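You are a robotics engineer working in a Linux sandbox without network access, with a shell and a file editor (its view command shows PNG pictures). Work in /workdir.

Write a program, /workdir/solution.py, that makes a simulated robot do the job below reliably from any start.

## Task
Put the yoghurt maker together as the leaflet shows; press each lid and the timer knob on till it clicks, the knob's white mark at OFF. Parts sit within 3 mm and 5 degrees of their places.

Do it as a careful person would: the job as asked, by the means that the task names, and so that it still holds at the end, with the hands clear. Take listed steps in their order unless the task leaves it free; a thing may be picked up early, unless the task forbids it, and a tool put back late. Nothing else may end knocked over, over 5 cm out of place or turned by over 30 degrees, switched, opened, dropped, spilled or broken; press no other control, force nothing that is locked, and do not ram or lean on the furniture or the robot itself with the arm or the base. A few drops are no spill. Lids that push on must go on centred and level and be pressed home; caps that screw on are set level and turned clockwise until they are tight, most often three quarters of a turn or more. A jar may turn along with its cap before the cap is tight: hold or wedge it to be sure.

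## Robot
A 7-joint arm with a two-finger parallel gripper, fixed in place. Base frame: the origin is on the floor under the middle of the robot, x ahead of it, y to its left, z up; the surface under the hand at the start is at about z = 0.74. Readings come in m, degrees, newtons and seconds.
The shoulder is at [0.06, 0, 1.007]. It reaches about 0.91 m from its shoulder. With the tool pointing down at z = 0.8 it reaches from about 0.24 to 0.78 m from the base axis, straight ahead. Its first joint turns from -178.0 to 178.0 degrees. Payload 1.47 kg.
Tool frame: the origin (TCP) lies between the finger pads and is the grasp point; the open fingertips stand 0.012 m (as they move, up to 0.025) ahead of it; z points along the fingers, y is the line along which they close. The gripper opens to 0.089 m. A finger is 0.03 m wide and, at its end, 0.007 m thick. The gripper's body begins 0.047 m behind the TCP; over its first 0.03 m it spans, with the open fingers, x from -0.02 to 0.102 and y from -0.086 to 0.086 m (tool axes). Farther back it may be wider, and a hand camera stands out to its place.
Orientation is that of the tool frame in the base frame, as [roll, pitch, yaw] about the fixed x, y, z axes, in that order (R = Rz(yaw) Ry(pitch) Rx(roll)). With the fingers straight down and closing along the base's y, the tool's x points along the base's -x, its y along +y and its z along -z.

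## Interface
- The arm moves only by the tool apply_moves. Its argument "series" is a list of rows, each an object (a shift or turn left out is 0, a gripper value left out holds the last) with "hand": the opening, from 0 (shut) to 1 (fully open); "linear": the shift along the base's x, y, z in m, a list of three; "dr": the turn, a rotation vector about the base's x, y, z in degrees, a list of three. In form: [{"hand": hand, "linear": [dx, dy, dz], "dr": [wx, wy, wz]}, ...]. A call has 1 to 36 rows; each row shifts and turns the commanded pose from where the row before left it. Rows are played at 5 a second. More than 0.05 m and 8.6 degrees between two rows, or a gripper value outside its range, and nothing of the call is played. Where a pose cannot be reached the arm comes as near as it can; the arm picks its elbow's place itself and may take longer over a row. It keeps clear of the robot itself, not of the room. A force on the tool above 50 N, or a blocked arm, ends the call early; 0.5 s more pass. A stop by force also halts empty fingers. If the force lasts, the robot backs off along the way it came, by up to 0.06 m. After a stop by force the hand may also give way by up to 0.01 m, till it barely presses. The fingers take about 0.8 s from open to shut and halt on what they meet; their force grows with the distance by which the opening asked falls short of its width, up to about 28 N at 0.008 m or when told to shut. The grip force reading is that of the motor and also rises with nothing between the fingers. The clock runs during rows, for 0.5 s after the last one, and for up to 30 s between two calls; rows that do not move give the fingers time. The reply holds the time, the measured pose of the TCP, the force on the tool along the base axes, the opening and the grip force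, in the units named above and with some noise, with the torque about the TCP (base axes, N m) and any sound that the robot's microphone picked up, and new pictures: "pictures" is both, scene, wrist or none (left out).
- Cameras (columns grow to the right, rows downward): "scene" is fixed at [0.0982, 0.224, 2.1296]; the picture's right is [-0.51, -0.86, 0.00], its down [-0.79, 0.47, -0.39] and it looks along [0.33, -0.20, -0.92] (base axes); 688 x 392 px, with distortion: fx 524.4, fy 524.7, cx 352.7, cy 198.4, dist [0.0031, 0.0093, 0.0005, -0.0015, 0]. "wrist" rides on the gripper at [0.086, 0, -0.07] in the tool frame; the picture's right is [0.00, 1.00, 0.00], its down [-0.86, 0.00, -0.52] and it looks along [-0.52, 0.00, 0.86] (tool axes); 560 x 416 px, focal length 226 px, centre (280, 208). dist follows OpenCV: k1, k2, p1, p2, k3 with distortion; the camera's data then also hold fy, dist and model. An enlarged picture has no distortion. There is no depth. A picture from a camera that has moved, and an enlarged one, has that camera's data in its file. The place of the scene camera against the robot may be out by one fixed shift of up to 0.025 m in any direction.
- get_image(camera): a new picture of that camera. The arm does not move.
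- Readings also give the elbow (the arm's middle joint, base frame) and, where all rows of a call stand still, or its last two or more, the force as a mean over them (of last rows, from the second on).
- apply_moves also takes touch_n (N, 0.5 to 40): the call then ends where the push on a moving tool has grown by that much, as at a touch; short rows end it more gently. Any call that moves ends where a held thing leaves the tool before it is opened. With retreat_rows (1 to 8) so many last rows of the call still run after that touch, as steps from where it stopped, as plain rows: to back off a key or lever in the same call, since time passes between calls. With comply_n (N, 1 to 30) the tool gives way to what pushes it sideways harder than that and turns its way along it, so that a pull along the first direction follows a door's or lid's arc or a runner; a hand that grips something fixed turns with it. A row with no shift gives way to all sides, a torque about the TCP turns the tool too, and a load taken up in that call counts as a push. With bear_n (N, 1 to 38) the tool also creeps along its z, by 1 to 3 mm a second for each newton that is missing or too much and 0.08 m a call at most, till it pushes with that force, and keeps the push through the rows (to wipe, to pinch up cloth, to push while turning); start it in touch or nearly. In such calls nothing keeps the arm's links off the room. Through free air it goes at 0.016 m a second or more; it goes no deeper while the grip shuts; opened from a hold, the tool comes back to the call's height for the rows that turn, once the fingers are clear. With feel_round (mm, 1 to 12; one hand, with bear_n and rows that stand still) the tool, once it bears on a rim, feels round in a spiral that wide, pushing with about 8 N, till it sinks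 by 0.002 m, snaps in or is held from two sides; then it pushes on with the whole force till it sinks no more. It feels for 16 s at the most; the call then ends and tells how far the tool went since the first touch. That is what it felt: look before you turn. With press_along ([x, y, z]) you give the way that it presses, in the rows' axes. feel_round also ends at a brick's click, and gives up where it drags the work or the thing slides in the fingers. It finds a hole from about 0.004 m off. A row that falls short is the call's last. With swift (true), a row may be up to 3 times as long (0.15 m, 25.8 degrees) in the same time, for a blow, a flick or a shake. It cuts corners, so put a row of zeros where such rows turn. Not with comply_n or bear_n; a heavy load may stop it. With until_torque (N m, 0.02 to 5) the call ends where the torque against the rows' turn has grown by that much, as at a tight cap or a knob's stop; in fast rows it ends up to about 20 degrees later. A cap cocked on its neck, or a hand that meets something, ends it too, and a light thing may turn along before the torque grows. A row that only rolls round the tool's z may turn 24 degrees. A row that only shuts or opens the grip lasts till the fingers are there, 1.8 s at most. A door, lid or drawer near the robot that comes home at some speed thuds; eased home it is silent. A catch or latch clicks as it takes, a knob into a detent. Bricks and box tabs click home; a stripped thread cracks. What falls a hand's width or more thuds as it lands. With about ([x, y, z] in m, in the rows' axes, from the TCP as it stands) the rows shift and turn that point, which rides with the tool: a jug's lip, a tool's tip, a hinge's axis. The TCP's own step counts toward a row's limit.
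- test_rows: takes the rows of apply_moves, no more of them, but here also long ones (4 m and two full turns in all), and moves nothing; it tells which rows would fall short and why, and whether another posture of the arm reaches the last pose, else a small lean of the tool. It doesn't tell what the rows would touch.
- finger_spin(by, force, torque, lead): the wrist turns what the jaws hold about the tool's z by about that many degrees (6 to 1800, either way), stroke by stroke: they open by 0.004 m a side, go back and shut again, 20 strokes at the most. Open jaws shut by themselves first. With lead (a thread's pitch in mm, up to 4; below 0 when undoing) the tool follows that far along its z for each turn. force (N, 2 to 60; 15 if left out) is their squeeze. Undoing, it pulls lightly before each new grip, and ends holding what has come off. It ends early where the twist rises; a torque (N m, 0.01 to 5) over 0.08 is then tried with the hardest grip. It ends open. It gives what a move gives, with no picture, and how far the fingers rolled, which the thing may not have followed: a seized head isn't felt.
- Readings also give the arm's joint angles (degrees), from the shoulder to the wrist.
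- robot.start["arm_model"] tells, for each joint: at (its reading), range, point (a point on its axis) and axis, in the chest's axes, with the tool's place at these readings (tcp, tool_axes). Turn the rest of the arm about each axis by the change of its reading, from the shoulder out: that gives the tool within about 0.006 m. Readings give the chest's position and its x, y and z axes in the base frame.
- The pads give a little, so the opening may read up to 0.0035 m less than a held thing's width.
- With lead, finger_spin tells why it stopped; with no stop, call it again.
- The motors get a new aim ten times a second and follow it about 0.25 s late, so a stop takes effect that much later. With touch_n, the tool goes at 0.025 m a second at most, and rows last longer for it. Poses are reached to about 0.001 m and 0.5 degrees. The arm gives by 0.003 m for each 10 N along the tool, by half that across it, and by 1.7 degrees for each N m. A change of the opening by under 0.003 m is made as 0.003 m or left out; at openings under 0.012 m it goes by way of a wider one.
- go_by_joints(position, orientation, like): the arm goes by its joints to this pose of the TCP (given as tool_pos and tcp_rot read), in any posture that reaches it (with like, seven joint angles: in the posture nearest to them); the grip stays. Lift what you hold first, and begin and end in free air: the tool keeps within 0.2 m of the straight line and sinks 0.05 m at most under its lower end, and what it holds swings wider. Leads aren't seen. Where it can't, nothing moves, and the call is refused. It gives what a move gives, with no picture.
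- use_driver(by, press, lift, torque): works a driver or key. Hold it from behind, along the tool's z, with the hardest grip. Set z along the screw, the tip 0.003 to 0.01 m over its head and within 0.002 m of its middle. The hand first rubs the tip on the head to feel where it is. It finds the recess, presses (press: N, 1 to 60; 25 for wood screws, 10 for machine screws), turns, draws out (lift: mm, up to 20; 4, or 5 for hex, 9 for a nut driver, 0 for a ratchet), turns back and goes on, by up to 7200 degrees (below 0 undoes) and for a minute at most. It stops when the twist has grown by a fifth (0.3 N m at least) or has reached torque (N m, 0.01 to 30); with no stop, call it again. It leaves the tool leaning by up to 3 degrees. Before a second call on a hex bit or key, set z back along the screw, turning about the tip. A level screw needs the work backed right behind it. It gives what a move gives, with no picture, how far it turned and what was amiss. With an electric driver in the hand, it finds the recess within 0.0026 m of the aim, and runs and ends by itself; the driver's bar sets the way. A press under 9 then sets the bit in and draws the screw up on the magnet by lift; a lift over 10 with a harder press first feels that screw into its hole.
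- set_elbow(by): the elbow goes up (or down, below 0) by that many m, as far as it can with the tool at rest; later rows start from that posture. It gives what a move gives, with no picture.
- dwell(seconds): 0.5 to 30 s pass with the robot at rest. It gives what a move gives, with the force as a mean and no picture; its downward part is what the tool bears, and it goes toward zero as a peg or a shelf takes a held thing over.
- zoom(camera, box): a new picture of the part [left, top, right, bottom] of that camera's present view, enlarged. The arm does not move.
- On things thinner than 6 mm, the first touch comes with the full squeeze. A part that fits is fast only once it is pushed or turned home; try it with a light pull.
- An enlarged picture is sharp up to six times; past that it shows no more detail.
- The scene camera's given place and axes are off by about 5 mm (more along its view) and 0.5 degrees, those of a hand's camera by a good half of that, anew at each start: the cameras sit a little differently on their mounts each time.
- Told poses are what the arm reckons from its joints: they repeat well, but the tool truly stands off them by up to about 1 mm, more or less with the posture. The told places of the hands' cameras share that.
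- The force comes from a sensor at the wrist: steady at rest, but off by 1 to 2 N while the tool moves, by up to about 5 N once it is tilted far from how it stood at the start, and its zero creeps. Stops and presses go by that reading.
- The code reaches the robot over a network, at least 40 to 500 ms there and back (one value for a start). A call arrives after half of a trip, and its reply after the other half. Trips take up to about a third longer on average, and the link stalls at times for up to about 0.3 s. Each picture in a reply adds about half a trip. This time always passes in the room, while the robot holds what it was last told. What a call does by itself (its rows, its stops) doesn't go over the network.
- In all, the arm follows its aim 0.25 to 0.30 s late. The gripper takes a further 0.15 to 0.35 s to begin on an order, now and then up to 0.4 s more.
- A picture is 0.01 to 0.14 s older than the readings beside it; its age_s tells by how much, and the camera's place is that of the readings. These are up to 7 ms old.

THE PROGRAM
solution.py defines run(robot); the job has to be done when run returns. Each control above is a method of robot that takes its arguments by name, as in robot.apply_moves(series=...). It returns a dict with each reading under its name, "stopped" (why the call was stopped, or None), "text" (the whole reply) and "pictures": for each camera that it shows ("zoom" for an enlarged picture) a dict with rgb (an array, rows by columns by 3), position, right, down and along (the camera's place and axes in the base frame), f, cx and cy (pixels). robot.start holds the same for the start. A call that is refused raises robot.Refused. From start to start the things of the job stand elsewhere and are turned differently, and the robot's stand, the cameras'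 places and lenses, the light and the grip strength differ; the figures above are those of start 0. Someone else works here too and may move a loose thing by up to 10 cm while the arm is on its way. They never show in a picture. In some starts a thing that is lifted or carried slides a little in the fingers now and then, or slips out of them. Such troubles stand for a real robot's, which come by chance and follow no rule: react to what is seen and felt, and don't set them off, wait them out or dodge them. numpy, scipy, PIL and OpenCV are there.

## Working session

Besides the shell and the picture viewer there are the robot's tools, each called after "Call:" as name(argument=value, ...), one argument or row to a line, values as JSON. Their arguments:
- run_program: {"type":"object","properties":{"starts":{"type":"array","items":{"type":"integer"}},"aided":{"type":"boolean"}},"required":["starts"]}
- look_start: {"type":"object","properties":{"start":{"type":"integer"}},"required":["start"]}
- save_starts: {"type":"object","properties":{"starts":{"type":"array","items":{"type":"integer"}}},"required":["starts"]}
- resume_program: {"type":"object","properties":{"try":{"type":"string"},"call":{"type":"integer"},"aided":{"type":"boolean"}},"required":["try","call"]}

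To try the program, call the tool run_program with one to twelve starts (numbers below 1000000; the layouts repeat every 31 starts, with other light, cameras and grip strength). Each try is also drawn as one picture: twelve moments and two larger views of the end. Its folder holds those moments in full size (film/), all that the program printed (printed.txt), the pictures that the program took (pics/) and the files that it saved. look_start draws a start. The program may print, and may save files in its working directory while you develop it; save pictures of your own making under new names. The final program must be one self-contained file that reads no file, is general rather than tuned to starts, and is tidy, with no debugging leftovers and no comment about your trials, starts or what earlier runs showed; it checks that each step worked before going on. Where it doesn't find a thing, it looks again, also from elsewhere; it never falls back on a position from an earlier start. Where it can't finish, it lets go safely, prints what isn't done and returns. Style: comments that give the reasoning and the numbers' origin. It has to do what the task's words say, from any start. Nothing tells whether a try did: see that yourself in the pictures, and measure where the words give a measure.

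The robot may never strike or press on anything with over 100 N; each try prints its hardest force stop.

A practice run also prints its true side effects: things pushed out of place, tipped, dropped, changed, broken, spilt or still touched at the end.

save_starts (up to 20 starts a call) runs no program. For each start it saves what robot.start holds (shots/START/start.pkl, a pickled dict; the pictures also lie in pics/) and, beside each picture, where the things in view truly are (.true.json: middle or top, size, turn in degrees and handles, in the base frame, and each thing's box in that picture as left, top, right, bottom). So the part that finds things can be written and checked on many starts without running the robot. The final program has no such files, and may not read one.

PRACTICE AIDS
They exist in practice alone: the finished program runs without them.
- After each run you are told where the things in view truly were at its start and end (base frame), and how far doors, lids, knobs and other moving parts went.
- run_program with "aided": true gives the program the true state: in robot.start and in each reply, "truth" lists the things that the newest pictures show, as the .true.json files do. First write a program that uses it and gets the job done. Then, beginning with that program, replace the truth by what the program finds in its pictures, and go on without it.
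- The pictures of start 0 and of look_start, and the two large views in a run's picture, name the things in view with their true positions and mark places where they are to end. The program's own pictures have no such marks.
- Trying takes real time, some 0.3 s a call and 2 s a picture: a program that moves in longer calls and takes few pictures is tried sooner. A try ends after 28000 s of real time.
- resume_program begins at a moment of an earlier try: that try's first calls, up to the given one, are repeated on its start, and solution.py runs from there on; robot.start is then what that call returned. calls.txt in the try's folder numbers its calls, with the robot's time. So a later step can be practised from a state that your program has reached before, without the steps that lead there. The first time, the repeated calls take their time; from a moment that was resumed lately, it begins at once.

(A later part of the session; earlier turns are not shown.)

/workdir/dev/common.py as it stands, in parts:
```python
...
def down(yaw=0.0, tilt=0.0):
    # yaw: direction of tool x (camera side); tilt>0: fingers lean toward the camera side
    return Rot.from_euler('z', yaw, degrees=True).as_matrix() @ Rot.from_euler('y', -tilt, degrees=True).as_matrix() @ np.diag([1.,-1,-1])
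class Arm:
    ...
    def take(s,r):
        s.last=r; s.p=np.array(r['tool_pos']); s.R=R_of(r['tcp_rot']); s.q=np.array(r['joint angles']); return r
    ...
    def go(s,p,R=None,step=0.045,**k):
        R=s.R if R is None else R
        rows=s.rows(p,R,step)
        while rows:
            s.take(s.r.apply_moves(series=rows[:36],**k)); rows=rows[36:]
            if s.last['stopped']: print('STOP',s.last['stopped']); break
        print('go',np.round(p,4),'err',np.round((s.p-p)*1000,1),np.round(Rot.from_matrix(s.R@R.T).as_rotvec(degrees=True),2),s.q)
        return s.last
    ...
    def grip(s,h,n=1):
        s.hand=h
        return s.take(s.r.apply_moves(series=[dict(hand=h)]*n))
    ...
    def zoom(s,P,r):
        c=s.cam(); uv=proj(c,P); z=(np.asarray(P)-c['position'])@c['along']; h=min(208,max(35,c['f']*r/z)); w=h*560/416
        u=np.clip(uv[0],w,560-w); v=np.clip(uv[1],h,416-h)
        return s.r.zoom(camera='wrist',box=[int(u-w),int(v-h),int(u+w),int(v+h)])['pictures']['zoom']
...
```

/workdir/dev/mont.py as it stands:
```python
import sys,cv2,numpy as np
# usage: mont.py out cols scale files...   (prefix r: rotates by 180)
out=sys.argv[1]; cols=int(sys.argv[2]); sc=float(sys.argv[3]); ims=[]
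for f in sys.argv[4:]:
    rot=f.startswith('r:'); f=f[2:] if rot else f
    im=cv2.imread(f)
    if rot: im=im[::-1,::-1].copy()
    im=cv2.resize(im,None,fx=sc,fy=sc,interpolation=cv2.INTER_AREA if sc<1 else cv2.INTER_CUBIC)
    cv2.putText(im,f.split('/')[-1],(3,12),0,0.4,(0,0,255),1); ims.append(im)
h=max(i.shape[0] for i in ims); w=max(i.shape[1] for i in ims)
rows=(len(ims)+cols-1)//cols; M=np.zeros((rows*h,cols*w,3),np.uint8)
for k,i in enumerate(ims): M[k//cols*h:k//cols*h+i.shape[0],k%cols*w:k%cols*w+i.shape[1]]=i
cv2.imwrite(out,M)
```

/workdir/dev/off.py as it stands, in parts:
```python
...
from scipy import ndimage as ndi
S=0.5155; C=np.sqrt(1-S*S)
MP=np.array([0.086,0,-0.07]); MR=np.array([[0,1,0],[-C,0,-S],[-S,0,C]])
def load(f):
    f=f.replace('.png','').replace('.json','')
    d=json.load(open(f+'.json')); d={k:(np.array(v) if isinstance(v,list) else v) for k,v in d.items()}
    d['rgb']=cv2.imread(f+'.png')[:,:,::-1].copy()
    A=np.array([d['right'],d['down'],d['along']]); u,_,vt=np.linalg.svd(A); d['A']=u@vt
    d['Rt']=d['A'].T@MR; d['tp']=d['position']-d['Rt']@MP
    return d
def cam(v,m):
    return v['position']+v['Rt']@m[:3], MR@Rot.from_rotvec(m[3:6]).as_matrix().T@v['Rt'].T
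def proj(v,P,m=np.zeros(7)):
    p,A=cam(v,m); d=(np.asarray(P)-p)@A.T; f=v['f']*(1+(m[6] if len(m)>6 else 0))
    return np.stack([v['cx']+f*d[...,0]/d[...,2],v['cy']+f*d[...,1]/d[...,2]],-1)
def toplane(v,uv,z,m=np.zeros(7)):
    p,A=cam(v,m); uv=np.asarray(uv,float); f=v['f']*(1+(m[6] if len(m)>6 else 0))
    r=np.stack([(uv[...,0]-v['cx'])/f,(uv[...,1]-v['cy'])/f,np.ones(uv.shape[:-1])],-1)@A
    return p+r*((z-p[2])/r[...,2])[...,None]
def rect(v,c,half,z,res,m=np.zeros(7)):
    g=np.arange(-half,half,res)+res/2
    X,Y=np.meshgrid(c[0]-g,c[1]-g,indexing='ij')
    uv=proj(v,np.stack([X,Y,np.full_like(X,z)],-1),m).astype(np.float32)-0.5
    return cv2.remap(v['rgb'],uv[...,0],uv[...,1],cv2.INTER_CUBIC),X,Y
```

View /workdir/v/a.png

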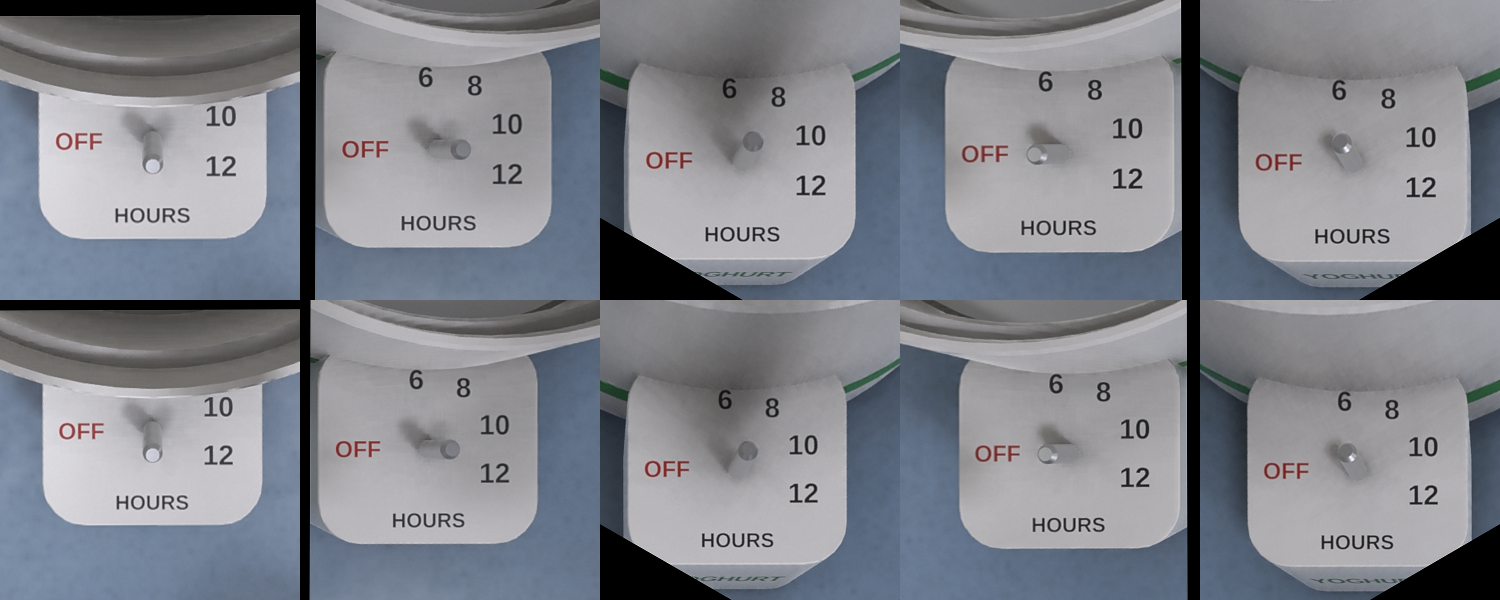

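```bash
cd /workdir; python3 - <<'EOF'
import sys,pickle; sys.path.insert(0,'dev')
from off import *
np.set_printoptions(precision=4,suppress=True,linewidth=200)
ims=[]
for s in range(16):
    d=pickle.load(open(f'shots/{s}/start.pkl','rb')); c=d['pictures']['wrist']
    R=Rot.from_euler('xyz',d['tcp_rot'],degrees=True).as_matrix()
    R2=np.array(d['arm_model']['tool_axes']).T
    print(s,R.T@(c['position']-d['tool_pos']),R.T@c['along'],R.T@c['right'], np.array(d['arm_model']['tcp'])+d['chest position']-np.array(d['tool_pos']),d['joint angles'][6], c['cx'],c['cy'])
    ims.append(c['rgb'])
cv2.imwrite('v/a.png',cv2.resize(np.vstack([np.hstack(ims[i*4:i*4+4]) for i in range(3)]),None,fx=.75,fy=.75,interpolation=cv2.INTER_AREA)[:,:,::-1])
EOF
```

```text
0 [ 0.0861  0.0005 -0.0696] [-0.5173  0.001   0.8559] [ 0.001   1.     -0.0007] [0.     0.0003 0.0003] 154.8 280.0 208.0
1 [ 0.0868  0.     -0.0695] [-0.5148  0.0001  0.8573] [ 0.0002  1.     -0.0001] [ 0.      0.0002 -0.    ] -136.8 280.0 208.0
2 [ 0.0862  0.0003 -0.0696] [-0.5168 -0.0021  0.8562] [-0.001   1.      0.0017] [ 0.0004  0.     -0.0001] -141.9 280.0 208.0
3 [ 0.0864  0.0002 -0.0696] [-0.5166 -0.0006  0.8562] [-0.0005  1.      0.0004] [ 0.      0.0001 -0.0002] -140.6 280.0 208.0
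4 [ 0.086   0.0002 -0.0696] [-0.5181 -0.0015  0.8553] [-0.0005  1.      0.0015] [ 0.0002 -0.0001  0.    ] -139.7 280.0 208.0
5 [ 0.0864  0.0005 -0.0694] [-0.517  -0.0019  0.856 ] [-0.0011  1.      0.0016] [ 0.0001  0.0001 -0.0001] 140.4 280.0 208.0
6 [ 0.0865 -0.     -0.0696] [-0.5171 -0.      0.8559] [-0.0005  1.     -0.0003] [ 0.0002  0.0003 -0.    ] -128.1 280.0 208.0
7 [ 0.0867  0.0003 -0.0692] [-0.5172 -0.0019  0.8559] [0.0001 1.     0.0022] [ 0.0001  0.0001 -0.0003] -138.5 280.0 208.0
8 [ 0.0863 -0.0003 -0.0696] [-0.5164 -0.0009  0.8563] [0.0003 1.     0.0012] [ 0.     -0.0002  0.    ] 153.4 280.0 208.0
9 [ 0.0864 -0.0004 -0.0693] [-0.5179 -0.      0.8554] [0.0004 1.     0.0003] [ 0.0004  0.     -0.0001] -141.3 280.0 208.0
10 [ 0.0867  0.0007 -0.0696] [-0.5162  0.0004  0.8564] [-0.0008  1.     -0.001 ] [0.0001 0.0003 0.0001] -154.4 280.0 208.0
11 [ 0.0867  0.0001 -0.0696] [-0.5174  0.0003  0.8558] [-0.0004  1.     -0.0005] [ 0.      0.0003 -0.0001] -157.7 280.0 208.0
12 [ 0.0862  0.0006 -0.0694] [-0.5173 -0.      0.8558] [-0.001   1.     -0.0006] [-0.0002 -0.0001  0.    ] 130.1 280.0 208.0
13 [ 0.0866  0.0007 -0.0694] [-0.5183  0.0007  0.8552] [ 0.0014  1.     -0.0001] [ 0.0003  0.0001 -0.0002] 138.3 280.0 208.0
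14 [ 0.0866  0.0007 -0.0695] [-0.5175 -0.0008  0.8557] [-0.0008  1.      0.0003] [-0.0002  0.0001  0.0003] 152.7 280.0 208.0
15 [ 0.0861 -0.0007 -0.0695] [-0.5159  0.0001  0.8566] [-0.0005  1.     -0.0003] [ 0.     -0.0002 -0.    ] -124.3 280.0 208.0
```

View /workdir/v/a.png

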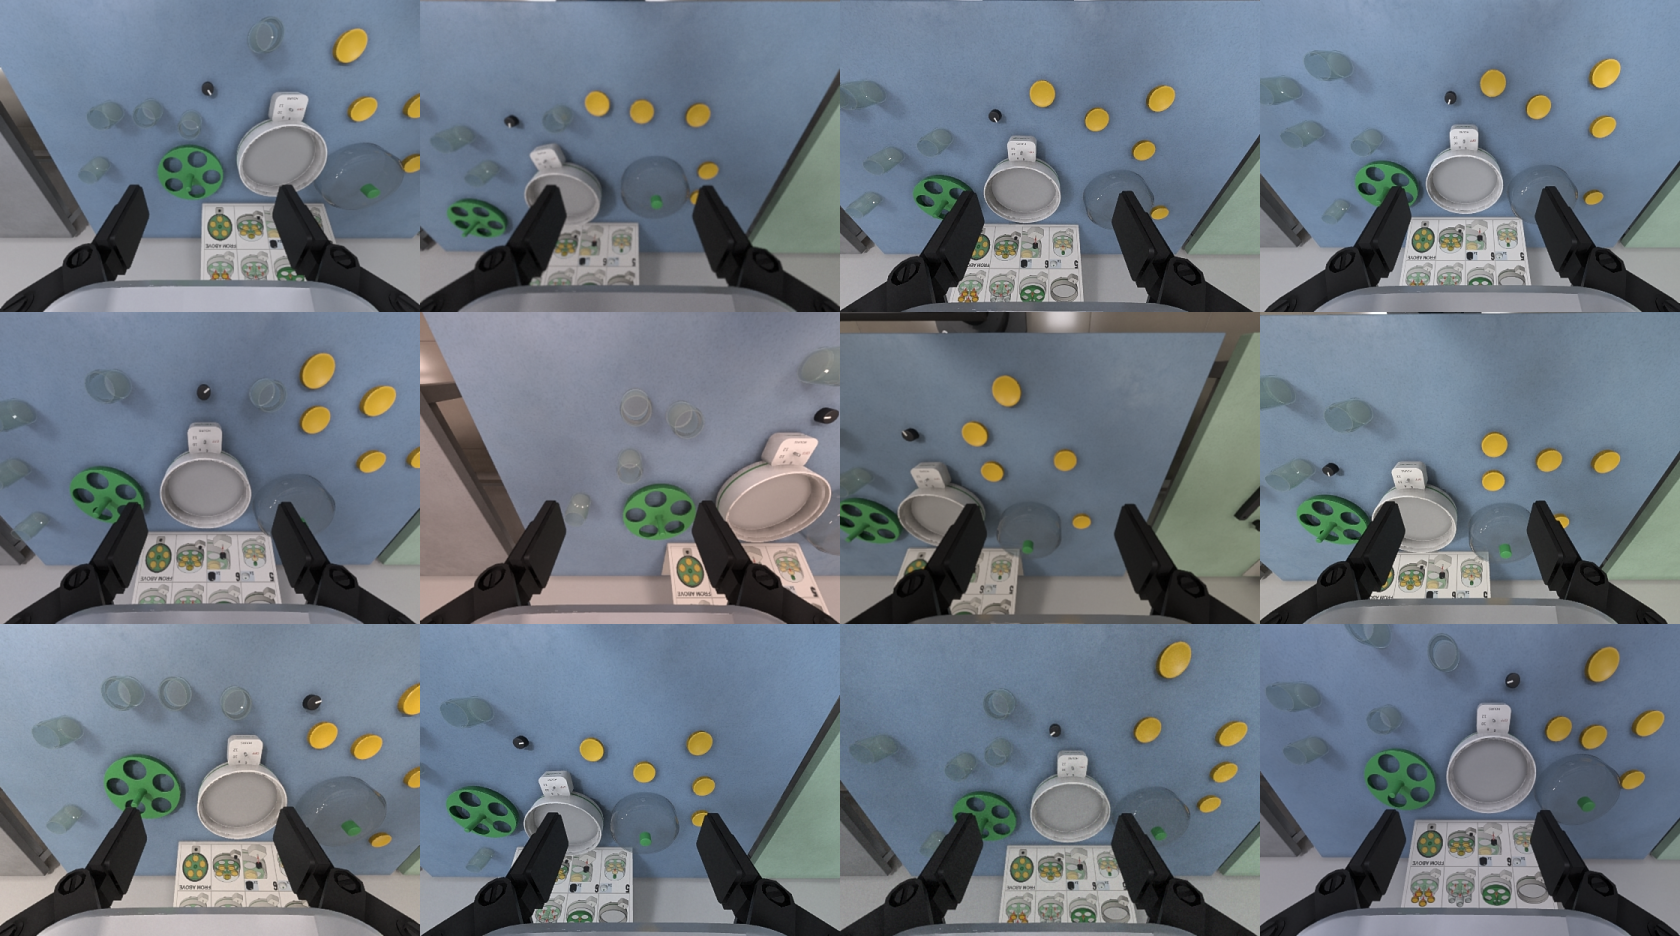

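```bash
cd /workdir; sed -i 's/S=0.5155;/S=0.517;/; s/MP=np.array(\[0.086,0,-0.07\])/MP=np.array([0.0864,0,-0.0695])/' dev/off.py; cat >> dev/off.py <<'EOF'
def words(v,c,z,m,ref):
    im,X,Y=rect(v,c,0.045,z,0.00015,m); g=im[...,1].astype(np.float32)
    bg=cv2.morphologyEx(g,cv2.MORPH_CLOSE,np.ones((13,13),np.uint8)); dk=1-g/np.maximum(bg,1)
    dk=np.clip(dk-0.15,0,None); out={}
    for k,(x,y,hx,hy) in ref.items():
        p=np.array([x,y])
        for it in range(4):
            w=dk*(np.abs(X-p[0])<hx+0.0012)*(np.abs(Y-p[1])<hy+0.0012)
            if w.sum()<1: break
            p=np.array([(w*X).sum(),(w*Y).sum()])/w.sum()
        else: out[k]=(proj(v,np.r_[p,z],m),w.sum(),p)
    return out
def edges(v,feat,P,T,m,span,sign=0):
    uv=proj(v,P,m); t=proj(v,P+T*1e-4,m)-uv; t/=np.linalg.norm(t,axis=1)[:,None]; n=np.stack([t[:,1],-t[:,0]],1)
    s=np.arange(-span,span+.01,0.5); q=uv[:,None]+n[:,None]*s[None,:,None]-0.5
    pr=ndi.map_coordinates(feat,[q[...,1],q[...,0]],order=1,mode='constant',cval=np.nan)
    g=ndi.gaussian_filter1d(pr,2,axis=1,order=1,mode='nearest'); ok=np.isfinite(g).all(1); g=np.nan_to_num(g)
    g=np.abs(g) if sign==0 else g*sign
    k=np.clip(g.argmax(1),1,len(s)-2); i=np.arange(len(k)); a,b,c=g[i,k-1],g[i,k],g[i,k+1]
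    off=s[k]+0.5*np.clip((a-c)/(2*(a-2*b+c)-1e-9),-1,1)
    return uv+n*off[:,None],n,b*ok
def circle(c,r,n=90):
    a=np.arange(n)*2*np.pi/n
    return np.stack([c[0]+r*np.cos(a),c[1]+r*np.sin(a),np.full(n,c[2])],1),np.stack([-np.sin(a),np.cos(a),0*a],1)
EOF
cat > dev/ba0.py <<'EOF'
import sys; sys.path.insert(0,'dev')
from off import *
np.set_printoptions(precision=2,suppress=True,linewidth=200)
P='runs/003_start0/pics/'
vs=[load(P+f'{n:03d}_zoom') for n in (28,32,35,42,45,14,22)]+[load('runs/002_start0/pics/012_zoom')]
c=np.array([0.496,0.02]); 
ref={'OFF':(-0.001,0.0245,.0025,.0075),'HOURS':(-0.0235,0.003,.0022,.012),'12':(-0.009,-0.018,.003,.005),'10':(0.006,-0.018,.003,.005),'8':(0.018,-0.008,.003,.002),'6':(0.0205,0.006,.003,.002)}
ref={k:(c[0]+a,c[1]+b,h,w) for k,(a,b,h,w) in ref.items()}
m=np.zeros(7); z=0.775; keys=list(ref)
for it in range(4):
    obs=[words(v,c,z,m,ref) for v in vs]
    med={k:np.median([o[k][1] for o in obs if k in o]) for k in keys}
    obs=[{k:a for k,a in o.items() if abs(a[1]/med[k]-1)<0.35} for o in obs]
    def res(x):
        m=np.r_[x[:6],0]; z=x[6]; pts=x[7:].reshape(-1,2); r=[]
        for v,o in zip(vs,obs):
            for k,a in o.items(): r+=list((toplane(v,a[0],z,m)[:2]-pts[keys.index(k)])*1000)
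        return np.r_[r,x[:3]/0.003*0.1,x[3:6]/0.005*0.1]
    s=least_squares(res,np.r_[m[:6],z,np.array([ref[k][:2] for k in keys]).ravel()],loss='soft_l1',f_scale=0.3,x_scale=1e-3)
    m=np.r_[s.x[:6],0]; z=s.x[6]; pts=s.x[7:].reshape(-1,2); ref={k:(*pts[i],*ref[k][2:]) for i,k in enumerate(keys)}
    print(m[:3]*1000,np.degrees(m[3:6]),z,np.median(np.abs(s.fun)))
print({k:np.round(np.array(ref[k][:2])*1000,2) for k in keys})
for v,o in zip(vs,obs): print({k:np.round((toplane(v,a[0],z,m)[:2]-ref[k][:2])*1000,2).tolist() for k,a in o.items()})
EOF
python3 dev/ba0.py
```

```text
[-0.82 -1.02  4.85] [-0.31  0.25  0.31] 0.7698373606766038 0.09266543688762896
[-0.81 -1.03  4.82] [-0.31  0.25  0.3 ] 0.7698664477082592 0.09086928924341778
[-0.81 -1.03  4.83] [-0.31  0.25  0.3 ] 0.7698639049795731 0.09068466525447016
[-0.82 -1.03  4.83] [-0.31  0.25  0.3 ] 0.769864951552667 0.0905523794768881
{'OFF': array([495.76,  43.5 ]), 'HOURS': array([472.44,  20.37]), '12': array([487.27,  -1.27]), '10': array([502.95,  -1.46]), '8': array([515.05,   8.93]), '6': array([517.67,  24.25])}
{'OFF': [0.02, -0.2], 'HOURS': [0.04, -0.25], '12': [0.01, -0.36], '10': [-0.04, -0.35]}
{'OFF': [0.09, 0.02], 'HOURS': [0.14, 0.22], '12': [0.17, 0.12], '10': [0.12, 0.05], '8': [0.14, -0.02], '6': [0.13, -0.06]}
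{'OFF': [-0.08, -0.09], 'HOURS': [-0.12, -0.05], '12': [-0.2, 0.0], '10': [-0.27, 0.03], '8': [-0.24, -0.05], '6': [-0.19, -0.09]}
{'OFF': [0.02, 0.24], 'HOURS': [0.0, 0.25], '12': [0.12, 0.21], '10': [0.14, 0.17], '8': [0.15, 0.21], '6': [0.12, 0.23]}
{'OFF': [-0.0, 0.1], 'HOURS': [0.01, -0.04], '12': [0.0, -0.08], '10': [-0.07, -0.08], '8': [-0.09, -0.04], '6': [-0.11, 0.01]}
{}
{'12': [-0.11, 0.15], '10': [0.08, 0.13]}
{'OFF': [-0.04, -0.05], 'HOURS': [-0.06, -0.1], '12': [0.0, -0.12], '10': [-0.02, -0.05], '8': [0.01, -0.07], '6': [0.03, -0.04]}
```

```bash
cd /workdir; cat > dev/ba1.py <<'EOF'
import sys; sys.path.insert(0,'dev')
from off import *
np.set_printoptions(precision=2,suppress=True,linewidth=200)
P='runs/003_start0/pics/'
m=np.r_[np.array([-0.82,-1.03,4.83])/1000,np.radians([-0.31,0.25,0.3]),0]
def fitc(vs,feats,c,r,sign,spans=(12,5,3),sel=None,fixc=False):
    x=np.r_[c,r]
    for sp in spans:
        ob=[]
        for v,f in zip(vs,feats):
            Pp,T=circle(x[:3],x[3],120); q,n,b=edges(v,f,Pp,T,m,sp,sign); ok=b>0.4*np.percentile(b,70)
            if sel: ok&=sel(v,Pp,x)
            ob.append(q[ok])
        def res(x): return np.concatenate([(np.linalg.norm(toplane(v,q,x[2],m)[:,:2]-x[:2],axis=1)-x[3])*1000 for v,q in zip(vs,ob)])
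        s=least_squares(res,x,loss='cauchy',f_scale=0.3,x_scale=1e-3); x=s.x
    print(x*1000,'med',np.median(abs(s.fun)),len(s.fun)); return x
vs=[load(P+f'{n:03d}_zoom') for n in (11,14,16,22,24)]+[load('runs/002_start0/pics/011_zoom')]
F=[v['rgb'][...,0].astype(float) for v in vs]
for sg in (1,-1): fitc(vs,F,[0.632,0.02,0.806],0.1095,sg)
vr=[load(P+f'{n:03d}_zoom') for n in (53,57,60,62)]+[load('runs/002_start0/pics/016_zoom')]
G=[v['rgb'][...,1].astype(float)-v['rgb'][...,2] for v in vr]
far=lambda v,Pp,x: ((Pp[:,:2]-x[:2])*(cam(v,m)[0][:2]-Pp[:,:2])).sum(1)<0
near=lambda v,Pp,x: ((Pp[:,:2]-x[:2])*(cam(v,m)[0][:2]-Pp[:,:2])).sum(1)>0
x=fitc(vr,G,[0.7,-0.222,0.76],0.097,0,sel=far)
ims=[rect(v,x[:2],0.11,x[2],0.0005,m)[0] for v in vr[:3]]
ims2=[rect(v,[0.632,0.02],0.11,0.806,0.0005,m)[0] for v in vs[2:5]]
cv2.imwrite('v/a.png',np.vstack([np.hstack(ims),np.hstack(ims2)])[:,:,::-1])
EOF
python3 dev/ba1.py
```

```text
[630.68  20.18 798.5  108.22] med 0.5213349823935121 558
[634.67  20.49 797.94 109.43] med 0.808781882416551 314
[ 699.8  -221.51  754.73   96.42] med 0.45502042359861494 535
```

View /workdir/v/a.png

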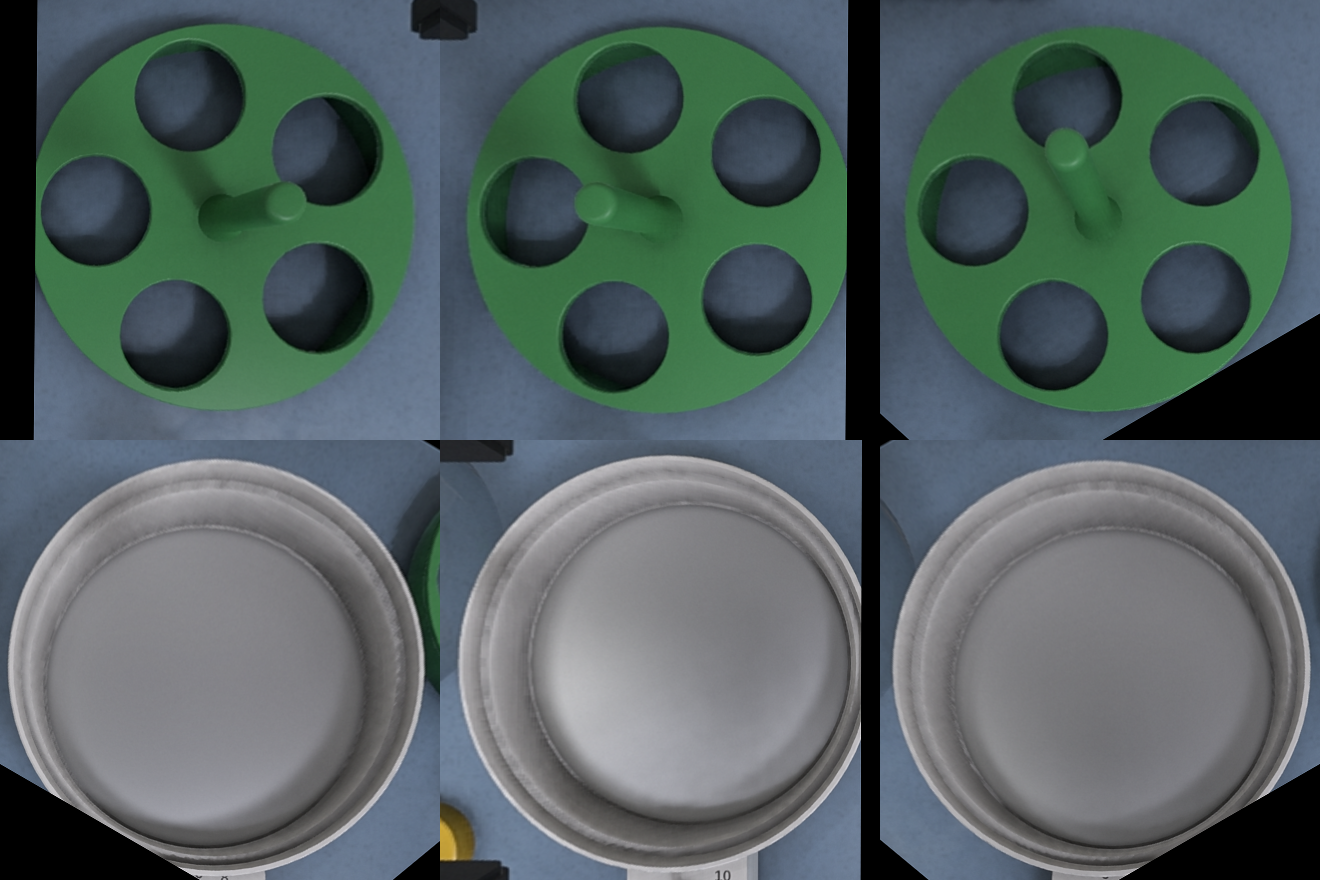

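```bash
cd /workdir; cat > dev/ba2.py <<'EOF'
import sys; sys.path.insert(0,'dev')
from off import *
np.set_printoptions(precision=2,suppress=True,linewidth=200)
P='runs/003_start0/pics/'
vd=[load(P+f'{n:03d}_zoom') for n in (28,32,35,42,45)]+[load('runs/002_start0/pics/012_zoom')]
vs=[load(P+f'{n:03d}_zoom') for n in (11,14,16,22,24)]+[load('runs/002_start0/pics/011_zoom')]
F=[v['rgb'][...,0].astype(float)-v['rgb'][...,2] for v in vs]
vr=[load(P+f'{n:03d}_zoom') for n in (53,57,60,62)]+[load('runs/002_start0/pics/016_zoom')]
G=[v['rgb'][...,1].astype(float)-v['rgb'][...,2] for v in vr]
ref={'OFF':(.49576,.0435,.0025,.0075),'HOURS':(.47244,.02037,.0022,.012),'12':(.48727,-.00127,.003,.005),'10':(.50295,-.00146,.003,.005),'8':(.515,.00893,.003,.002),'6':(.51767,.02425,.003,.002)}
keys=list(ref)
for usef in (0,1):
  x=np.r_[np.array([-0.82,-1.03,-2.5])/1000,np.radians([-0.31,0.25,0.3]),0, 0.777, 0.631,0.02,0.109, 0.7,-0.2215,0.762,0.097,0.062,0.0277,np.radians(87),np.array([ref[k][:2] for k in keys]).ravel()]
  for sp in (8,5,3,3):
    m=x[:7]; pts=x[18:].reshape(-1,2); ref={k:(*pts[i],*ref[k][2:]) for i,k in enumerate(keys)}
    od=[words(v,[0.496,0.02],x[7],m,ref) for v in vd]
    med={k:np.median([o[k][1] for o in od if k in o]) for k in keys}
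    od=[{k:a for k,a in o.items() if abs(a[1]/med[k]-1)<0.35} for o in od]
    ob=[]
    for v,f in zip(vs,F):
        Pp,T=circle([x[8],x[9],0.806],x[10],120); q,n,b=edges(v,f,Pp,T,m,sp,0); ob.append(q[b>0.5*np.percentile(b,70)])
    orr=[];oh=[]
    for v,f in zip(vr,G):
        cp=cam(v,m)[0]
        Pp,T=circle(x[11:14],x[14],120); q,n,b=edges(v,f,Pp,T,m,sp,0); ok=(b>0.5*np.percentile(b,70))&(((Pp[:,:2]-x[11:13])*(cp[:2]-Pp[:,:2])).sum(1)<0); orr.append(q[ok]); l=[]
        for k in range(5):
            a=x[17]+k*2*np.pi/5; c=x[11:14]+x[15]*np.array([np.cos(a),np.sin(a),0]); Pp,T=circle(c,x[16],48); q,n,b=edges(v,f,Pp,T,m,sp,0)
            ok=(b>0.5*np.percentile(b,70))&(((Pp[:,:2]-c[:2])*(cp[:2]-Pp[:,:2])).sum(1)>0); l.append(q[ok])
        oh.append(l)
    def parts(x):
        m=x[:7].copy(); m[6]*=usef; pts=x[18:].reshape(-1,2)
        r1=[np.concatenate([(toplane(v,a[0],x[7],m)[:2]-pts[keys.index(k)]) for k,a in o.items()]) for v,o in zip(vd,od)]
        r2=[np.linalg.norm(toplane(v,q,0.806,m)[:,:2]-x[8:10],axis=1)-x[10] for v,q in zip(vs,ob)]
        r3=[np.linalg.norm(toplane(v,q,x[13],m)[:,:2]-x[11:13],axis=1)-x[14] for v,q in zip(vr,orr)]
        r4=[np.concatenate([np.linalg.norm(toplane(v,q,x[13],m)[:,:2]-x[11:13]-x[15]*np.array([np.cos(x[17]+k*2*np.pi/5),np.sin(x[17]+k*2*np.pi/5)]),axis=1)-x[16] for k,q in enumerate(l)]) for v,l in zip(vr,oh)]
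        return r1,r2,r3,r4
    def res(x):
        r1,r2,r3,r4=parts(x); return np.concatenate([3*np.concatenate(r1)]+r2+r3+r4)*1000
    s=least_squares(res,x,loss='cauchy',f_scale=0.5,x_scale=1e-3); x=s.x
  print('cam',x[:3]*1000,np.degrees(x[3:6]),'f%',x[6]*100*usef,'pod z',x[7]*1000,'rim',x[8:11]*1000,'rack',x[11:17]*1000,np.degrees(x[17]))
  print((x[18:].reshape(-1,2)-x[8:10]).T*1000)
  for r in parts(x): print(np.array([np.median(abs(a)) for a in r])*1000)
EOF
python3 dev/ba2.py
```

```text
cam [-86.74  -0.57 193.41] [-34.17  -6.68 -26.92] f% -0.0 pod z 726.2280850601563 rim [-2145.8  -9533.02  9948.26] rack [  687.77  -234.48   774.68    14.15 -1632.32  1643.79] 93.868433946298
[[2687.03 2642.2  2642.38 2642.28 2642.39 2642.28]
 [9637.32 9553.94 9553.86 9553.87 9553.96 9553.89]]
[1.18 0.02 0.35 0.05 0.53 6.19]
[ nan  nan  nan 0.18 0.2   nan]
[ 0. nan nan nan nan]
[ 0. nan nan nan  0.]
cam [ 0.24 -2.45 -1.67] [ 0.05 -0.05 -1.23] f% 0.04094045456975738 pod z 776.2146016094742 rim [630.55  19.92 108.25] rack [ 700.19 -221.11  762.83   96.04   62.47   27.47] 88.11691306425685
[[-1427223.85     -176.58     -131.64     -135.42     -137.5      -135.34]
 [ -487811.52       -7.93        0.99       23.16       -2.09       21.54]]
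[0.19 0.12 0.19 0.1  0.04 0.07]
[0.07 0.07 0.16 0.11 0.25 1.  ]
[0.05 0.13 0.19 0.1  1.05]
[0.07 0.11 0.19 0.07 0.82]
numpy/_core/fromnumeric.py:3860: RuntimeWarning: Mean of empty slice.
  return _methods._mean(a, axis=axis, dtype=dtype,
numpy/_core/_methods.py:144: RuntimeWarning: invalid value encountered in scalar divide
  ret = ret.dtype.type(ret / rcount)
```

```bash
cd /workdir; cat >> dev/off.py <<'EOF'
def gn(res,x,sig,c=0.5,its=6):
    x=np.array(x,float); x0=x.copy(); sig=np.asarray(sig,float)
    for it in range(its):
        r=res(x); J=np.stack([(res(x+np.eye(len(x))[i]*sig[i]*1e-3)-r)/1e-3 for i in range(len(x))],1)
        w=1/(1+(r/c)**2)/c**2
        x=x-sig*np.linalg.solve(J.T@(J*w[:,None])+np.eye(len(x)),J.T@(w*r)+(x-x0)/sig)
    return x
EOF
sed -i "s/s=least_squares(res,x,loss='cauchy',f_scale=0.5,x_scale=1e-3); x=s.x/x=gn(res,x,np.r_[[0.003]*3,[0.01]*4,[0.005]*10,0.05,[0.002]*12])/" dev/ba2.py; python3 dev/ba2.py; sed "s/+\[load('runs\/002_start0\/pics\/01._zoom')\]//" dev/ba2.py > dev/ba3.py; python3 dev/ba3.py
```

```text
cam [ 0.33  0.29 -1.56] [ 0.06 -0.07  0.55] f% 0.0 pod z 776.1159984016937 rim [630.56  19.94 108.25] rack [ 700.21 -221.74  762.81   96.05   62.49   27.49] 86.33686524247281
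[[-134.72 -158.23 -143.35 -127.64 -115.42 -112.75]
 [  23.61    0.47  -21.33  -21.56  -11.17    4.22]]
[0.12 0.08 0.11 0.17 0.04 0.04]
[0.07 0.06 0.12 0.11 0.27 1.35]
[0.07 0.13 0.2  0.11 1.05]
[0.09 0.11 0.19 0.08 0.82]
cam [ 0.33  0.29 -1.57] [ 0.06 -0.07  0.55] f% 0.004672123447643993 pod z 776.1179207078962 rim [630.56  19.94 108.25] rack [ 700.21 -221.74  762.81   96.05   62.49   27.49] 86.33710496506325
[[-134.72 -158.23 -143.35 -127.64 -115.42 -112.75]
 [  23.61    0.47  -21.33  -21.56  -11.17    4.22]]
[0.12 0.08 0.11 0.17 0.04 0.04]
[0.07 0.06 0.12 0.11 0.27 1.35]
[0.07 0.13 0.2  0.11 1.05]
[0.09 0.11 0.19 0.08 0.82]
cam [-2.71 -1.97  3.72] [ 0.05  0.08 -0.95] f% 0.0 pod z 775.0573340437481 rim [630.64  19.93 105.15] rack [ 699.67 -221.24  763.18   93.31   60.65   26.59] 87.84707563309979
[[-135.37 -157.55 -142.58 -127.34 -115.77 -113.57]
 [  22.94   -0.08  -20.85  -20.68  -10.27    4.71]]
[0.11 0.06 0.15 0.17 0.05]
[0.05 0.08 0.17 0.13 0.2 ]
[0.08 0.11 0.16 0.11]
[0.08 0.1  0.11 0.09]
cam [-2.9  -2.06  4.13] [ 0.05  0.08 -1.01] f% -0.19891413771929412 pod z 774.9624237536465 rim [630.64  19.92 105.12] rack [ 699.67 -221.21  763.12   93.32   60.64   26.6 ] 87.90876379543089
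[[-135.4  -157.55 -142.55 -127.32 -115.76 -113.58]
 [  22.93   -0.1   -20.86  -20.67  -10.25    4.73]]
[0.11 0.06 0.15 0.17 0.05]
[0.05 0.09 0.19 0.13 0.2 ]
[0.08 0.11 0.16 0.1 ]
[0.08 0.11 0.12 0.08]
```

```bash
cd /workdir; cat >> dev/common.py <<'EOF'
def rpy(R): return Rot.from_matrix(R).as_euler('xyz',degrees=True).tolist()
EOF
cat dev/common.py > solution.py; cat >> solution.py <<'EOF'
def run(robot):
    a=Arm(robot)
    r=a.take(robot.go_by_joints(position=[0.5,0,1.05],orientation=rpy(down(0)),like=[0,10,0,100,0,90,0])); print(r['text'])
    b=np.array([0.61,0.02,0.79]); k=np.array([0.675,-0.231,0.76]); sp=np.array([0.496,0.02,0.777])
    def look(P,dist,yaw,tilt,r,off=(0,0)):
        R=down(yaw,tilt); al=R@[-0.517,0,0.856]
        p=P-al*dist-R@[0.0864,0,-0.0695]+np.r_[off,0]
        a.go(p,R); a.zoom(P,r)
    for yaw,tilt,d,off in [(0,0,.27,(0,0)),(0,25,.27,(0,0)),(0,25,.36,(0,.1)),(0,25,.36,(0,-.1)),(70,15,.27,(0,0)),(130,-10,.27,(0,0)),(60,0,.3,(-.08,0)),(-70,15,.27,(0,0)),(-130,-10,.27,(0,0)),(-130,25,.27,(0,0))]:
        look(b,d,yaw,tilt,0.14,off)
    for yaw,tilt,d,off in [(-130,0,.24,(0,0)),(-130,25,.3,(0,0.05)),(-60,20,.24,(0,0)),(0,25,.3,(-.08,0)),(70,15,.25,(0,0)),(120,-5,.25,(0,0))]:
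        look(k,d,yaw,tilt,0.11,off)
    for yaw,tilt,d,off in [(120,0,.18,(0,0)),(120,-20,.18,(0,0)),(60,20,.18,(0,0)),(0,25,.18,(0,0.05)),(-80,0,.18,(-.05,0)),(-140,-15,.18,(0,0))]:
        look(sp,d,yaw,tilt,0.04,off)
    a.go([0.45,0,0.95],down(-60))
    a.go([0.30,-0.08,0.9],down(0))
    for h in (1.0,0.66,0.33,0.0):
        a.go([0.30,-0.08,0.79]); r=a.grip(h,5); print('gap',r['finger_gap'],r['grip_force'])
        robot.zoom(camera='wrist',box=[140,190,420,398])
        r=a.go([0.30,-0.08,0.745],step=0.002,touch_n=3); print(r['text'])
    a.go([0.30,-0.08,0.9]); a.grip(1.0)
    j=np.array([0.325,-0.252,0.775])
    for yaw,tilt,d in [(0,25,.2),(0,0,.18),(90,-10,.17),(90,-35,.2)]:
        look(j,d,yaw,tilt,0.055)
    a.go([0.36,0,0.92],down(0))
    for P,r in (([0.395,-0.012,0.75],0.02),([0.363,0.088,0.747],0.04)):
        for yaw,tilt,d in [(0,10,.2),(90,-25,.18)]:
            look(np.array(P),d,yaw,tilt,r)
    a.go([0.45,0.2,0.98],down(90))
    for yaw,tilt,d in [(90,0,.27),(140,-30,.27)]:
        look(np.array([0.697,0.264,0.79]),d,yaw,tilt,0.11)
EOF
```

```text
(no output)
```

Call:
run_program(
  starts=[3],
)

```text
start 3: the program ran to its end; ended at 129 s after 87 calls; force stops 0; side effects: none; picture: runs/004_start3/film.png
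truly, at the start (base frame, m): yoghurt maker base middle [0.603, 0.02, 0.773], turned -90.0 degrees; green jar rack middle [0.675, -0.231, 0.78], turned -72.0 degrees; glass yoghurt jar middle [0.325, -0.252, 0.775], turned -64.0 degrees; glass yoghurt jar middle [0.5, -0.23, 0.775], turned -89.0 degrees; glass yoghurt jar middle [0.373, -0.391, 0.775], turned -81.0 degrees; glass yoghurt jar middle [0.478, -0.385, 0.775], turned -114.0 degrees; glass yoghurt jar middle [0.762, -0.419, 0.775], turned 149.0 degrees; clear dome cover middle [0.697, 0.264, 0.789], turned -81.0 degrees; yellow jar lid middle [0.363, 0.088, 0.747], turned 156.0 degrees; yellow jar lid middle [0.417, 0.204, 0.747], turned -82.0 degrees; yellow jar lid middle [0.342, 0.338, 0.747], turned 39.0 degrees; yellow jar lid middle [0.469, 0.385, 0.747], turned -63.0 degrees; yellow jar lid middle [0.725, 0.457, 0.747], turned -69.0 degrees; black timer knob middle [0.395, -0.012, 0.749], turned 160.0 degrees
truly, at the end (base frame, m): yoghurt maker base middle [0.603, 0.02, 0.773], turned -90.0 degrees; green jar rack middle [0.675, -0.231, 0.78], turned -72.0 degrees; glass yoghurt jar middle [0.325, -0.252, 0.775], turned -64.0 degrees; glass yoghurt jar middle [0.5, -0.23, 0.775], turned -89.0 degrees; glass yoghurt jar middle [0.373, -0.391, 0.775], turned -81.0 degrees; glass yoghurt jar middle [0.478, -0.385, 0.775], turned -114.0 degrees; glass yoghurt jar middle [0.762, -0.419, 0.775], turned 149.0 degrees; clear dome cover middle [0.697, 0.264, 0.789], turned -81.0 degrees; yellow jar lid middle [0.363, 0.088, 0.747], turned 156.0 degrees; yellow jar lid middle [0.417, 0.204, 0.747], turned -82.0 degrees; yellow jar lid middle [0.342, 0.338, 0.747], turned 39.0 degrees; yellow jar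 lid middle [0.469, 0.385, 0.747], turned -63.0 degrees; yellow jar lid middle [0.725, 0.457, 0.747], turned -69.0 degrees; black timer knob middle [0.395, -0.012, 0.749], turned 160.0 degrees
e commanded pose now lies on the row's line, as far along as the tool got
go [ 0.3  -0.08  0.79] err [0.1 0.1 0.3] [-0.1 -0.1 -0. ] [ 93.9  83.8 -98.4 165.   80.4  85.8 -71.3]
gap 0.0 23.2
STOP stopped in row 15: the force on the tool changed by as much as was asked; the commanded pose now lies on the row's line, as far along as the tool got
go [ 0.3   -0.08   0.745] err [ 0.  -0.2 19.4] [0. 0. 0.] [ 93.3  82.6 -91.6 165.1  86.5  82.9 -71.9]
t: 91.7
tool_pos: [0.3, -0.0802, 0.7644]
tcp_rot: [179.7, -0.1, 0.1]
wrist_force: [0.5, -0.1, 0.5]
moment: [0.0, 0.06, 0.01]
finger_gap: 0.0
grip_force: 22.7
joint angles: [93.3, 82.6, -91.6, 165.1, 86.5, 82.9, -71.9]
elbow: [0.0961, 0.2928, 1.046]
joints allow a turn about the tool's z of: [240.0, -100.0]
chest position: [0.0, 0.0001, 1.0069]
chest axes: [[1.0, 0.0, 0.0], [0.0, 1.0, 0.0], [0.0, 0.0, 1.0]]
stopped in row 15: the force on the tool changed by as much as was asked; the commanded pose now lies on the row's line, as far along as the tool got
go [ 0.3  -0.08  0.9 ] err [-0.5  0.2  0.4] [-0.1 -0.2  0.1] [  90.7   83.9 -123.3  157.6   56.9   95.8  -70.8]
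go [ 0.2974 -0.252   0.8744] err [0.8 0.3 0.6] [ 0.45 -0.    0.01] [  55.7   53.8 -117.2  156.2   76.7   74.3 -109.9]
go [ 0.3317 -0.252   0.8596] err [-0.5 -0.6 -0.8] [-0.6 -0.   0.2] [  51.4   61.8 -102.5  141.2   62.7   75.   -89.5]
go [ 0.325  -0.2373  0.8496] err [ 0.5  0.8 -1.1] [ 0.    0.3  -0.25] [  67.9   51.8 -103.5  150.9   56.4   53.4 -168.6]
go [ 0.325  -0.1797  0.8486] err [0.3 0.6 1. ] [-0.2  -0.25  0.07] [  98.2   74.2  -93.3  164.    62.7   44.8 -145.1]
go [0.36 0.   0.92] err [ 0.1 -0.5  0.5] [0.2 0.  0.1] [  97.6   82.1 -120.8  147.    59.7   99.4  -54.2]
go [ 0.3941 -0.012   0.8531] err [ 0.1 -0.3  0.1] [-0.1   0.   -0.02] [  99.5   85.7 -107.6  155.    80.5   87.7  -56.5]
go [0.395  0.0298 0.8238] err [ 0.2 -0.5 -0.2] [0.1 0.  0.2] [ 111.7   88.   -94.   144.8   64.5   77.2 -121.1]
go [0.3621 0.088  0.8501] err [-0.7  0.   0.3] [ 0.3  -0.   -0.25] [ 119.3  101.1 -108.1  158.3   83.8   99.3  -37.3]
go [0.363  0.1298 0.8208] err [-0.   1.  -1.1] [-0.   0.   0.6] [ 120.5  113.1 -100.9  138.2   73.1  106.  -113.1]
go [0.45 0.2  0.98] err [-0.3 -1.1  1.1] [-0.2  0.1 -0.6] [  98.7   78.8 -117.4  115.    66.9  109.1 -112.5]
go [0.697  0.3172 0.9516] err [-16.5  -6.2   1.6] [0.3 0.1 0.4] [ 37.7  72.7 -91.3  21.4  85.  106.6 -75. ]
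go [0.5998 0.3456 0.9034] err [ 0.3 -1.3  0.1] [ 0.   -0.13 -0.15] [  88.7   93.7 -106.8   82.5   74.3   85.2 -134.5]
```

```bash
cd /workdir; F=runs/004_start3/printed.txt; grep -E "^go|^gap|tool_pos|wrist_force" $F | head -46 | cut -c1-150; P=runs/004_start3/pics; ls $P/*.png | xargs -n1 basename | tr '\n' ' '; python3 dev/mont.py v/a.png 4 0.75 $(ls $P/*.png | tail -n 14)
```

```text
tool_pos: [0.5001, -0.0005, 1.0495]
wrist_force: [0.3, 0.0, 0.2]
go [0.6632 0.02   0.9516] err [0.3 0.9 0.3] [0.1 0.  0.1] [ 2.5 27.  -0.7 83.2  0.4 69.9  1.6]
go [0.5899 0.02   0.959 ] err [-0.4  0.  -0.1] [-0.09 -0.4   0.06] [  3.   -2.6  -0.7 131.1  -2.4  26.2   4.2]
go [0.5995 0.12   1.0484] err [-0.1 -0.7 -0.1] [ 0.18  0.1  -0.12] [  7.9  -3.1   6.2 115.8  -8.   43.4  18.9]
go [ 0.5995 -0.08    1.0484] err [-0.5 -0.3  0.5] [-0.09  0.2   0.16] [ -1.3  -4.9  -8.1 117.7   4.9  42.8 -12.6]
go [0.6133 0.029  0.9599] err [ 0.  -0.1 -0.5] [-0.  -0.  -0.3] [  1.3  12.9  -3.8 104.1  17.6  59.5 -80.6]
go [0.5583 0.0816 0.9399] err [ 0.5  0.1 -0.2] [0.15 0.13 0.3 ] [   9.4    5.1    3.3  117.   -11.1   53.8 -111.3]
go [0.5644 0.0795 0.9773] err [-0.2  0.6  0.7] [-0.04  0.14 -0.  ] [  9.4   7.5  -0.4 106.1   0.   66.5 -51. ]
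go [0.6133 0.011  0.9599] err [ 0.2 -0.7 -1.4] [-0.    0.31 -0.18] [ 16.2  14.1 -10.8 102.7 -13.7  60.7  82.3]
go [ 0.5583 -0.0416  0.9399] err [0.6 0.3 0.1] [-0.28 -0.02 -0.03] [  8.9   3.9 -17.  118.7  11.7  52.8 115.3]
go [0.6229 0.0354 0.959 ] err [-0.1 -0.6 -0.7] [-0.19 -0.07  0.08] [ 19.6  37.3 -14.3  67.   -8.5  95.  137.3]
go [ 0.6508 -0.2599  0.8959] err [-0.3 -0.7  0.9] [ 0.36 -0.04 -0.1 ] [-13.8  39.5 -15.   73.7  10.6  68.3 100.6]
go [ 0.6859 -0.1681  0.9588] err [-1.7  2.2 -0.2] [-0.35 -0.42  0.45] [  2.7  68.4 -57.4  20.7  28.5 108.5 108.9]
go [ 0.6695 -0.2214  0.9006] err [14.9 44.3 48.1] [ -4.71   0.41 -58.36] [-10.4  76.5 -57.4  -4.5  33.8 113.9 103.2]
go [ 0.5781 -0.231   0.9588] err [107.3  53.3  -8.9] [-1.1000e-01  1.3300e+00 -1.1746e+02] [-10.   76.1 -57.5  -3.5  33.6 113.6 101.8]
go [ 0.6764 -0.2273  0.9107] err [ 5.8 45.6 35.3] [  6.29  11.44 157.37] [  1.   69.7 -58.8  20.5  31.2 108.1 110. ]
go [ 0.6474 -0.1831  0.9002] err [ 4.3 -0.1  5.7] [ 0.17  3.98 12.89] [  27.5   89.1 -111.2   78.4   90.3  108.2  175.5]
go [0.4927 0.0258 0.8616] err [ 131.7 -174.1   36.5] [-3.17  0.81 11.15] [  36.4   90.8 -110.8   89.3   88.6  108.5  175.4]
go [0.4784 0.0505 0.8542] err [ 137.  -186.3   40.9] [12.33 11.87 10.  ] [  39.    95.  -113.7   93.8   91.2  110.5  175.5]
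go [4.847e-01 4.000e-04 8.588e-01] err [ 130.9 -136.2   36.6] [-24.78   0.45  70.06] [  39.    94.9 -113.6   93.7   91.1  110.6  175.6]
go [0.4663 0.07   0.8565] err [ 149.2 -205.8   38.8] [-30.62  17.6  127.99] [  39.    94.9 -113.6   93.7   91.1  110.6  175.6]
go [0.4472 0.0134 0.8616] err [-1.8  0.9 -1. ] [-0.18 -0.13  0.2 ] [  83.2   97.3 -109.2  135.8   81.2  108.3   27. ]
go [0.4743 0.0018 0.857 ] err [ 0.7 -0.2  0. ] [0.3  0.25 0.  ] [  78.9   94.2 -107.2  140.3   94.6  107.2   82.1]
go [0.45 0.   0.95] err [-0.2  0.   1. ] [ 0.37 -0.25 -0.1 ] [  77.1   87.  -119.6  127.5   69.   111.2    5.1]
go [ 0.3  -0.08  0.9 ] err [-0.9  0.1 -1.1] [-0.2 -0.1  0.3] [  89.9   84.8 -122.9  157.5   57.5   96.8  -71.5]
go [ 0.3  -0.08  0.79] err [-0.1  0.1  0.3] [-0.   0.2 -0.2] [ 93.4  85.4 -98.3 164.7  80.7  87.6 -71.6]
gap 0.0888 0.1
go [ 0.3   -0.08   0.745] err [ 0.2 -0.1  7.6] [ 0.1  0.  -0. ] [ 92.7  84.6 -88.3 164.9  90.2  84.1 -72.3]
tool_pos: [0.3002, -0.0801, 0.7526]
wrist_force: [-0.1, 0.3, 0.5]
go [ 0.3  -0.08  0.79] err [0.4 0.4 0.1] [-0.1 -0.2 -0. ] [ 93.7  84.9 -98.3 164.9  80.8  86.9 -71.5]
gap 0.0587 0.0
go [ 0.3   -0.08   0.745] err [ 0.5 -0.1 16.2] [ 0.1  0.  -0. ] [ 92.9  83.5 -90.8 165.   87.5  83.8 -72.1]
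tool_pos: [0.3005, -0.0801, 0.7612]
wrist_force: [0.2, 0.1, 1.4]
go [ 0.3  -0.08  0.79] err [ 0.3 -0.1  0.9] [-0.2 -0.2 -0. ] [ 93.8  83.9 -98.5 164.9  80.2  85.9 -71.4]
gap 0.0287 0.0
go [ 0.3   -0.08   0.745] err [ 0.   0.1 20.2] [0. 0. 0.] [ 93.2  83.5 -91.8 165.1  86.6  83.9 -71.9]
tool_pos: [0.3, -0.0799, 0.7652]
wrist_force: [0.4, -0.3, 1.0]
go [ 0.3  -0.08  0.79] err [0.1 0.1 0.3] [-0.1 -0.1 -0. ] [ 93.9  83.8 -98.4 165.   80.4  85.8 -71.3]
gap 0.0 23.2
go [ 0.3   -0.08   0.745] err [ 0.  -0.2 19.4] [0. 0. 0.] [ 93.3  82.6 -91.6 165.1  86.5  82.9 -71.9]
tool_pos: [0.3, -0.0802, 0.7644]
wrist_force: [0.5, -0.1, 0.5]
000_scene.png 000_wrist.png 004_zoom.png 006_zoom.png 008_zoom.png 011_zoom.png 013_zoom.png 016_zoom.png 018_zoom.png 021_zoom.png 023_zoom.png 026_zoom.png 028_zoom.png 031_zoom.png 033_zoom.png 035_zoom.png 037_zoom.png 040_zoom.png 042_zoom.png 044_zoom.png 046_zoom.png 049_zoom.png 051_zoom.png 054_zoom.png 060_zoom.png 065_zoom.png 070_zoom.png 075_zoom.png 082_zoom.png 084_zoom.png 087_zoom.png 089_zoom.png 093_zoom.png 095_zoom.png 098_zoom.png 100_zoom.png 104_zoom.png 106_zoom.png 
```

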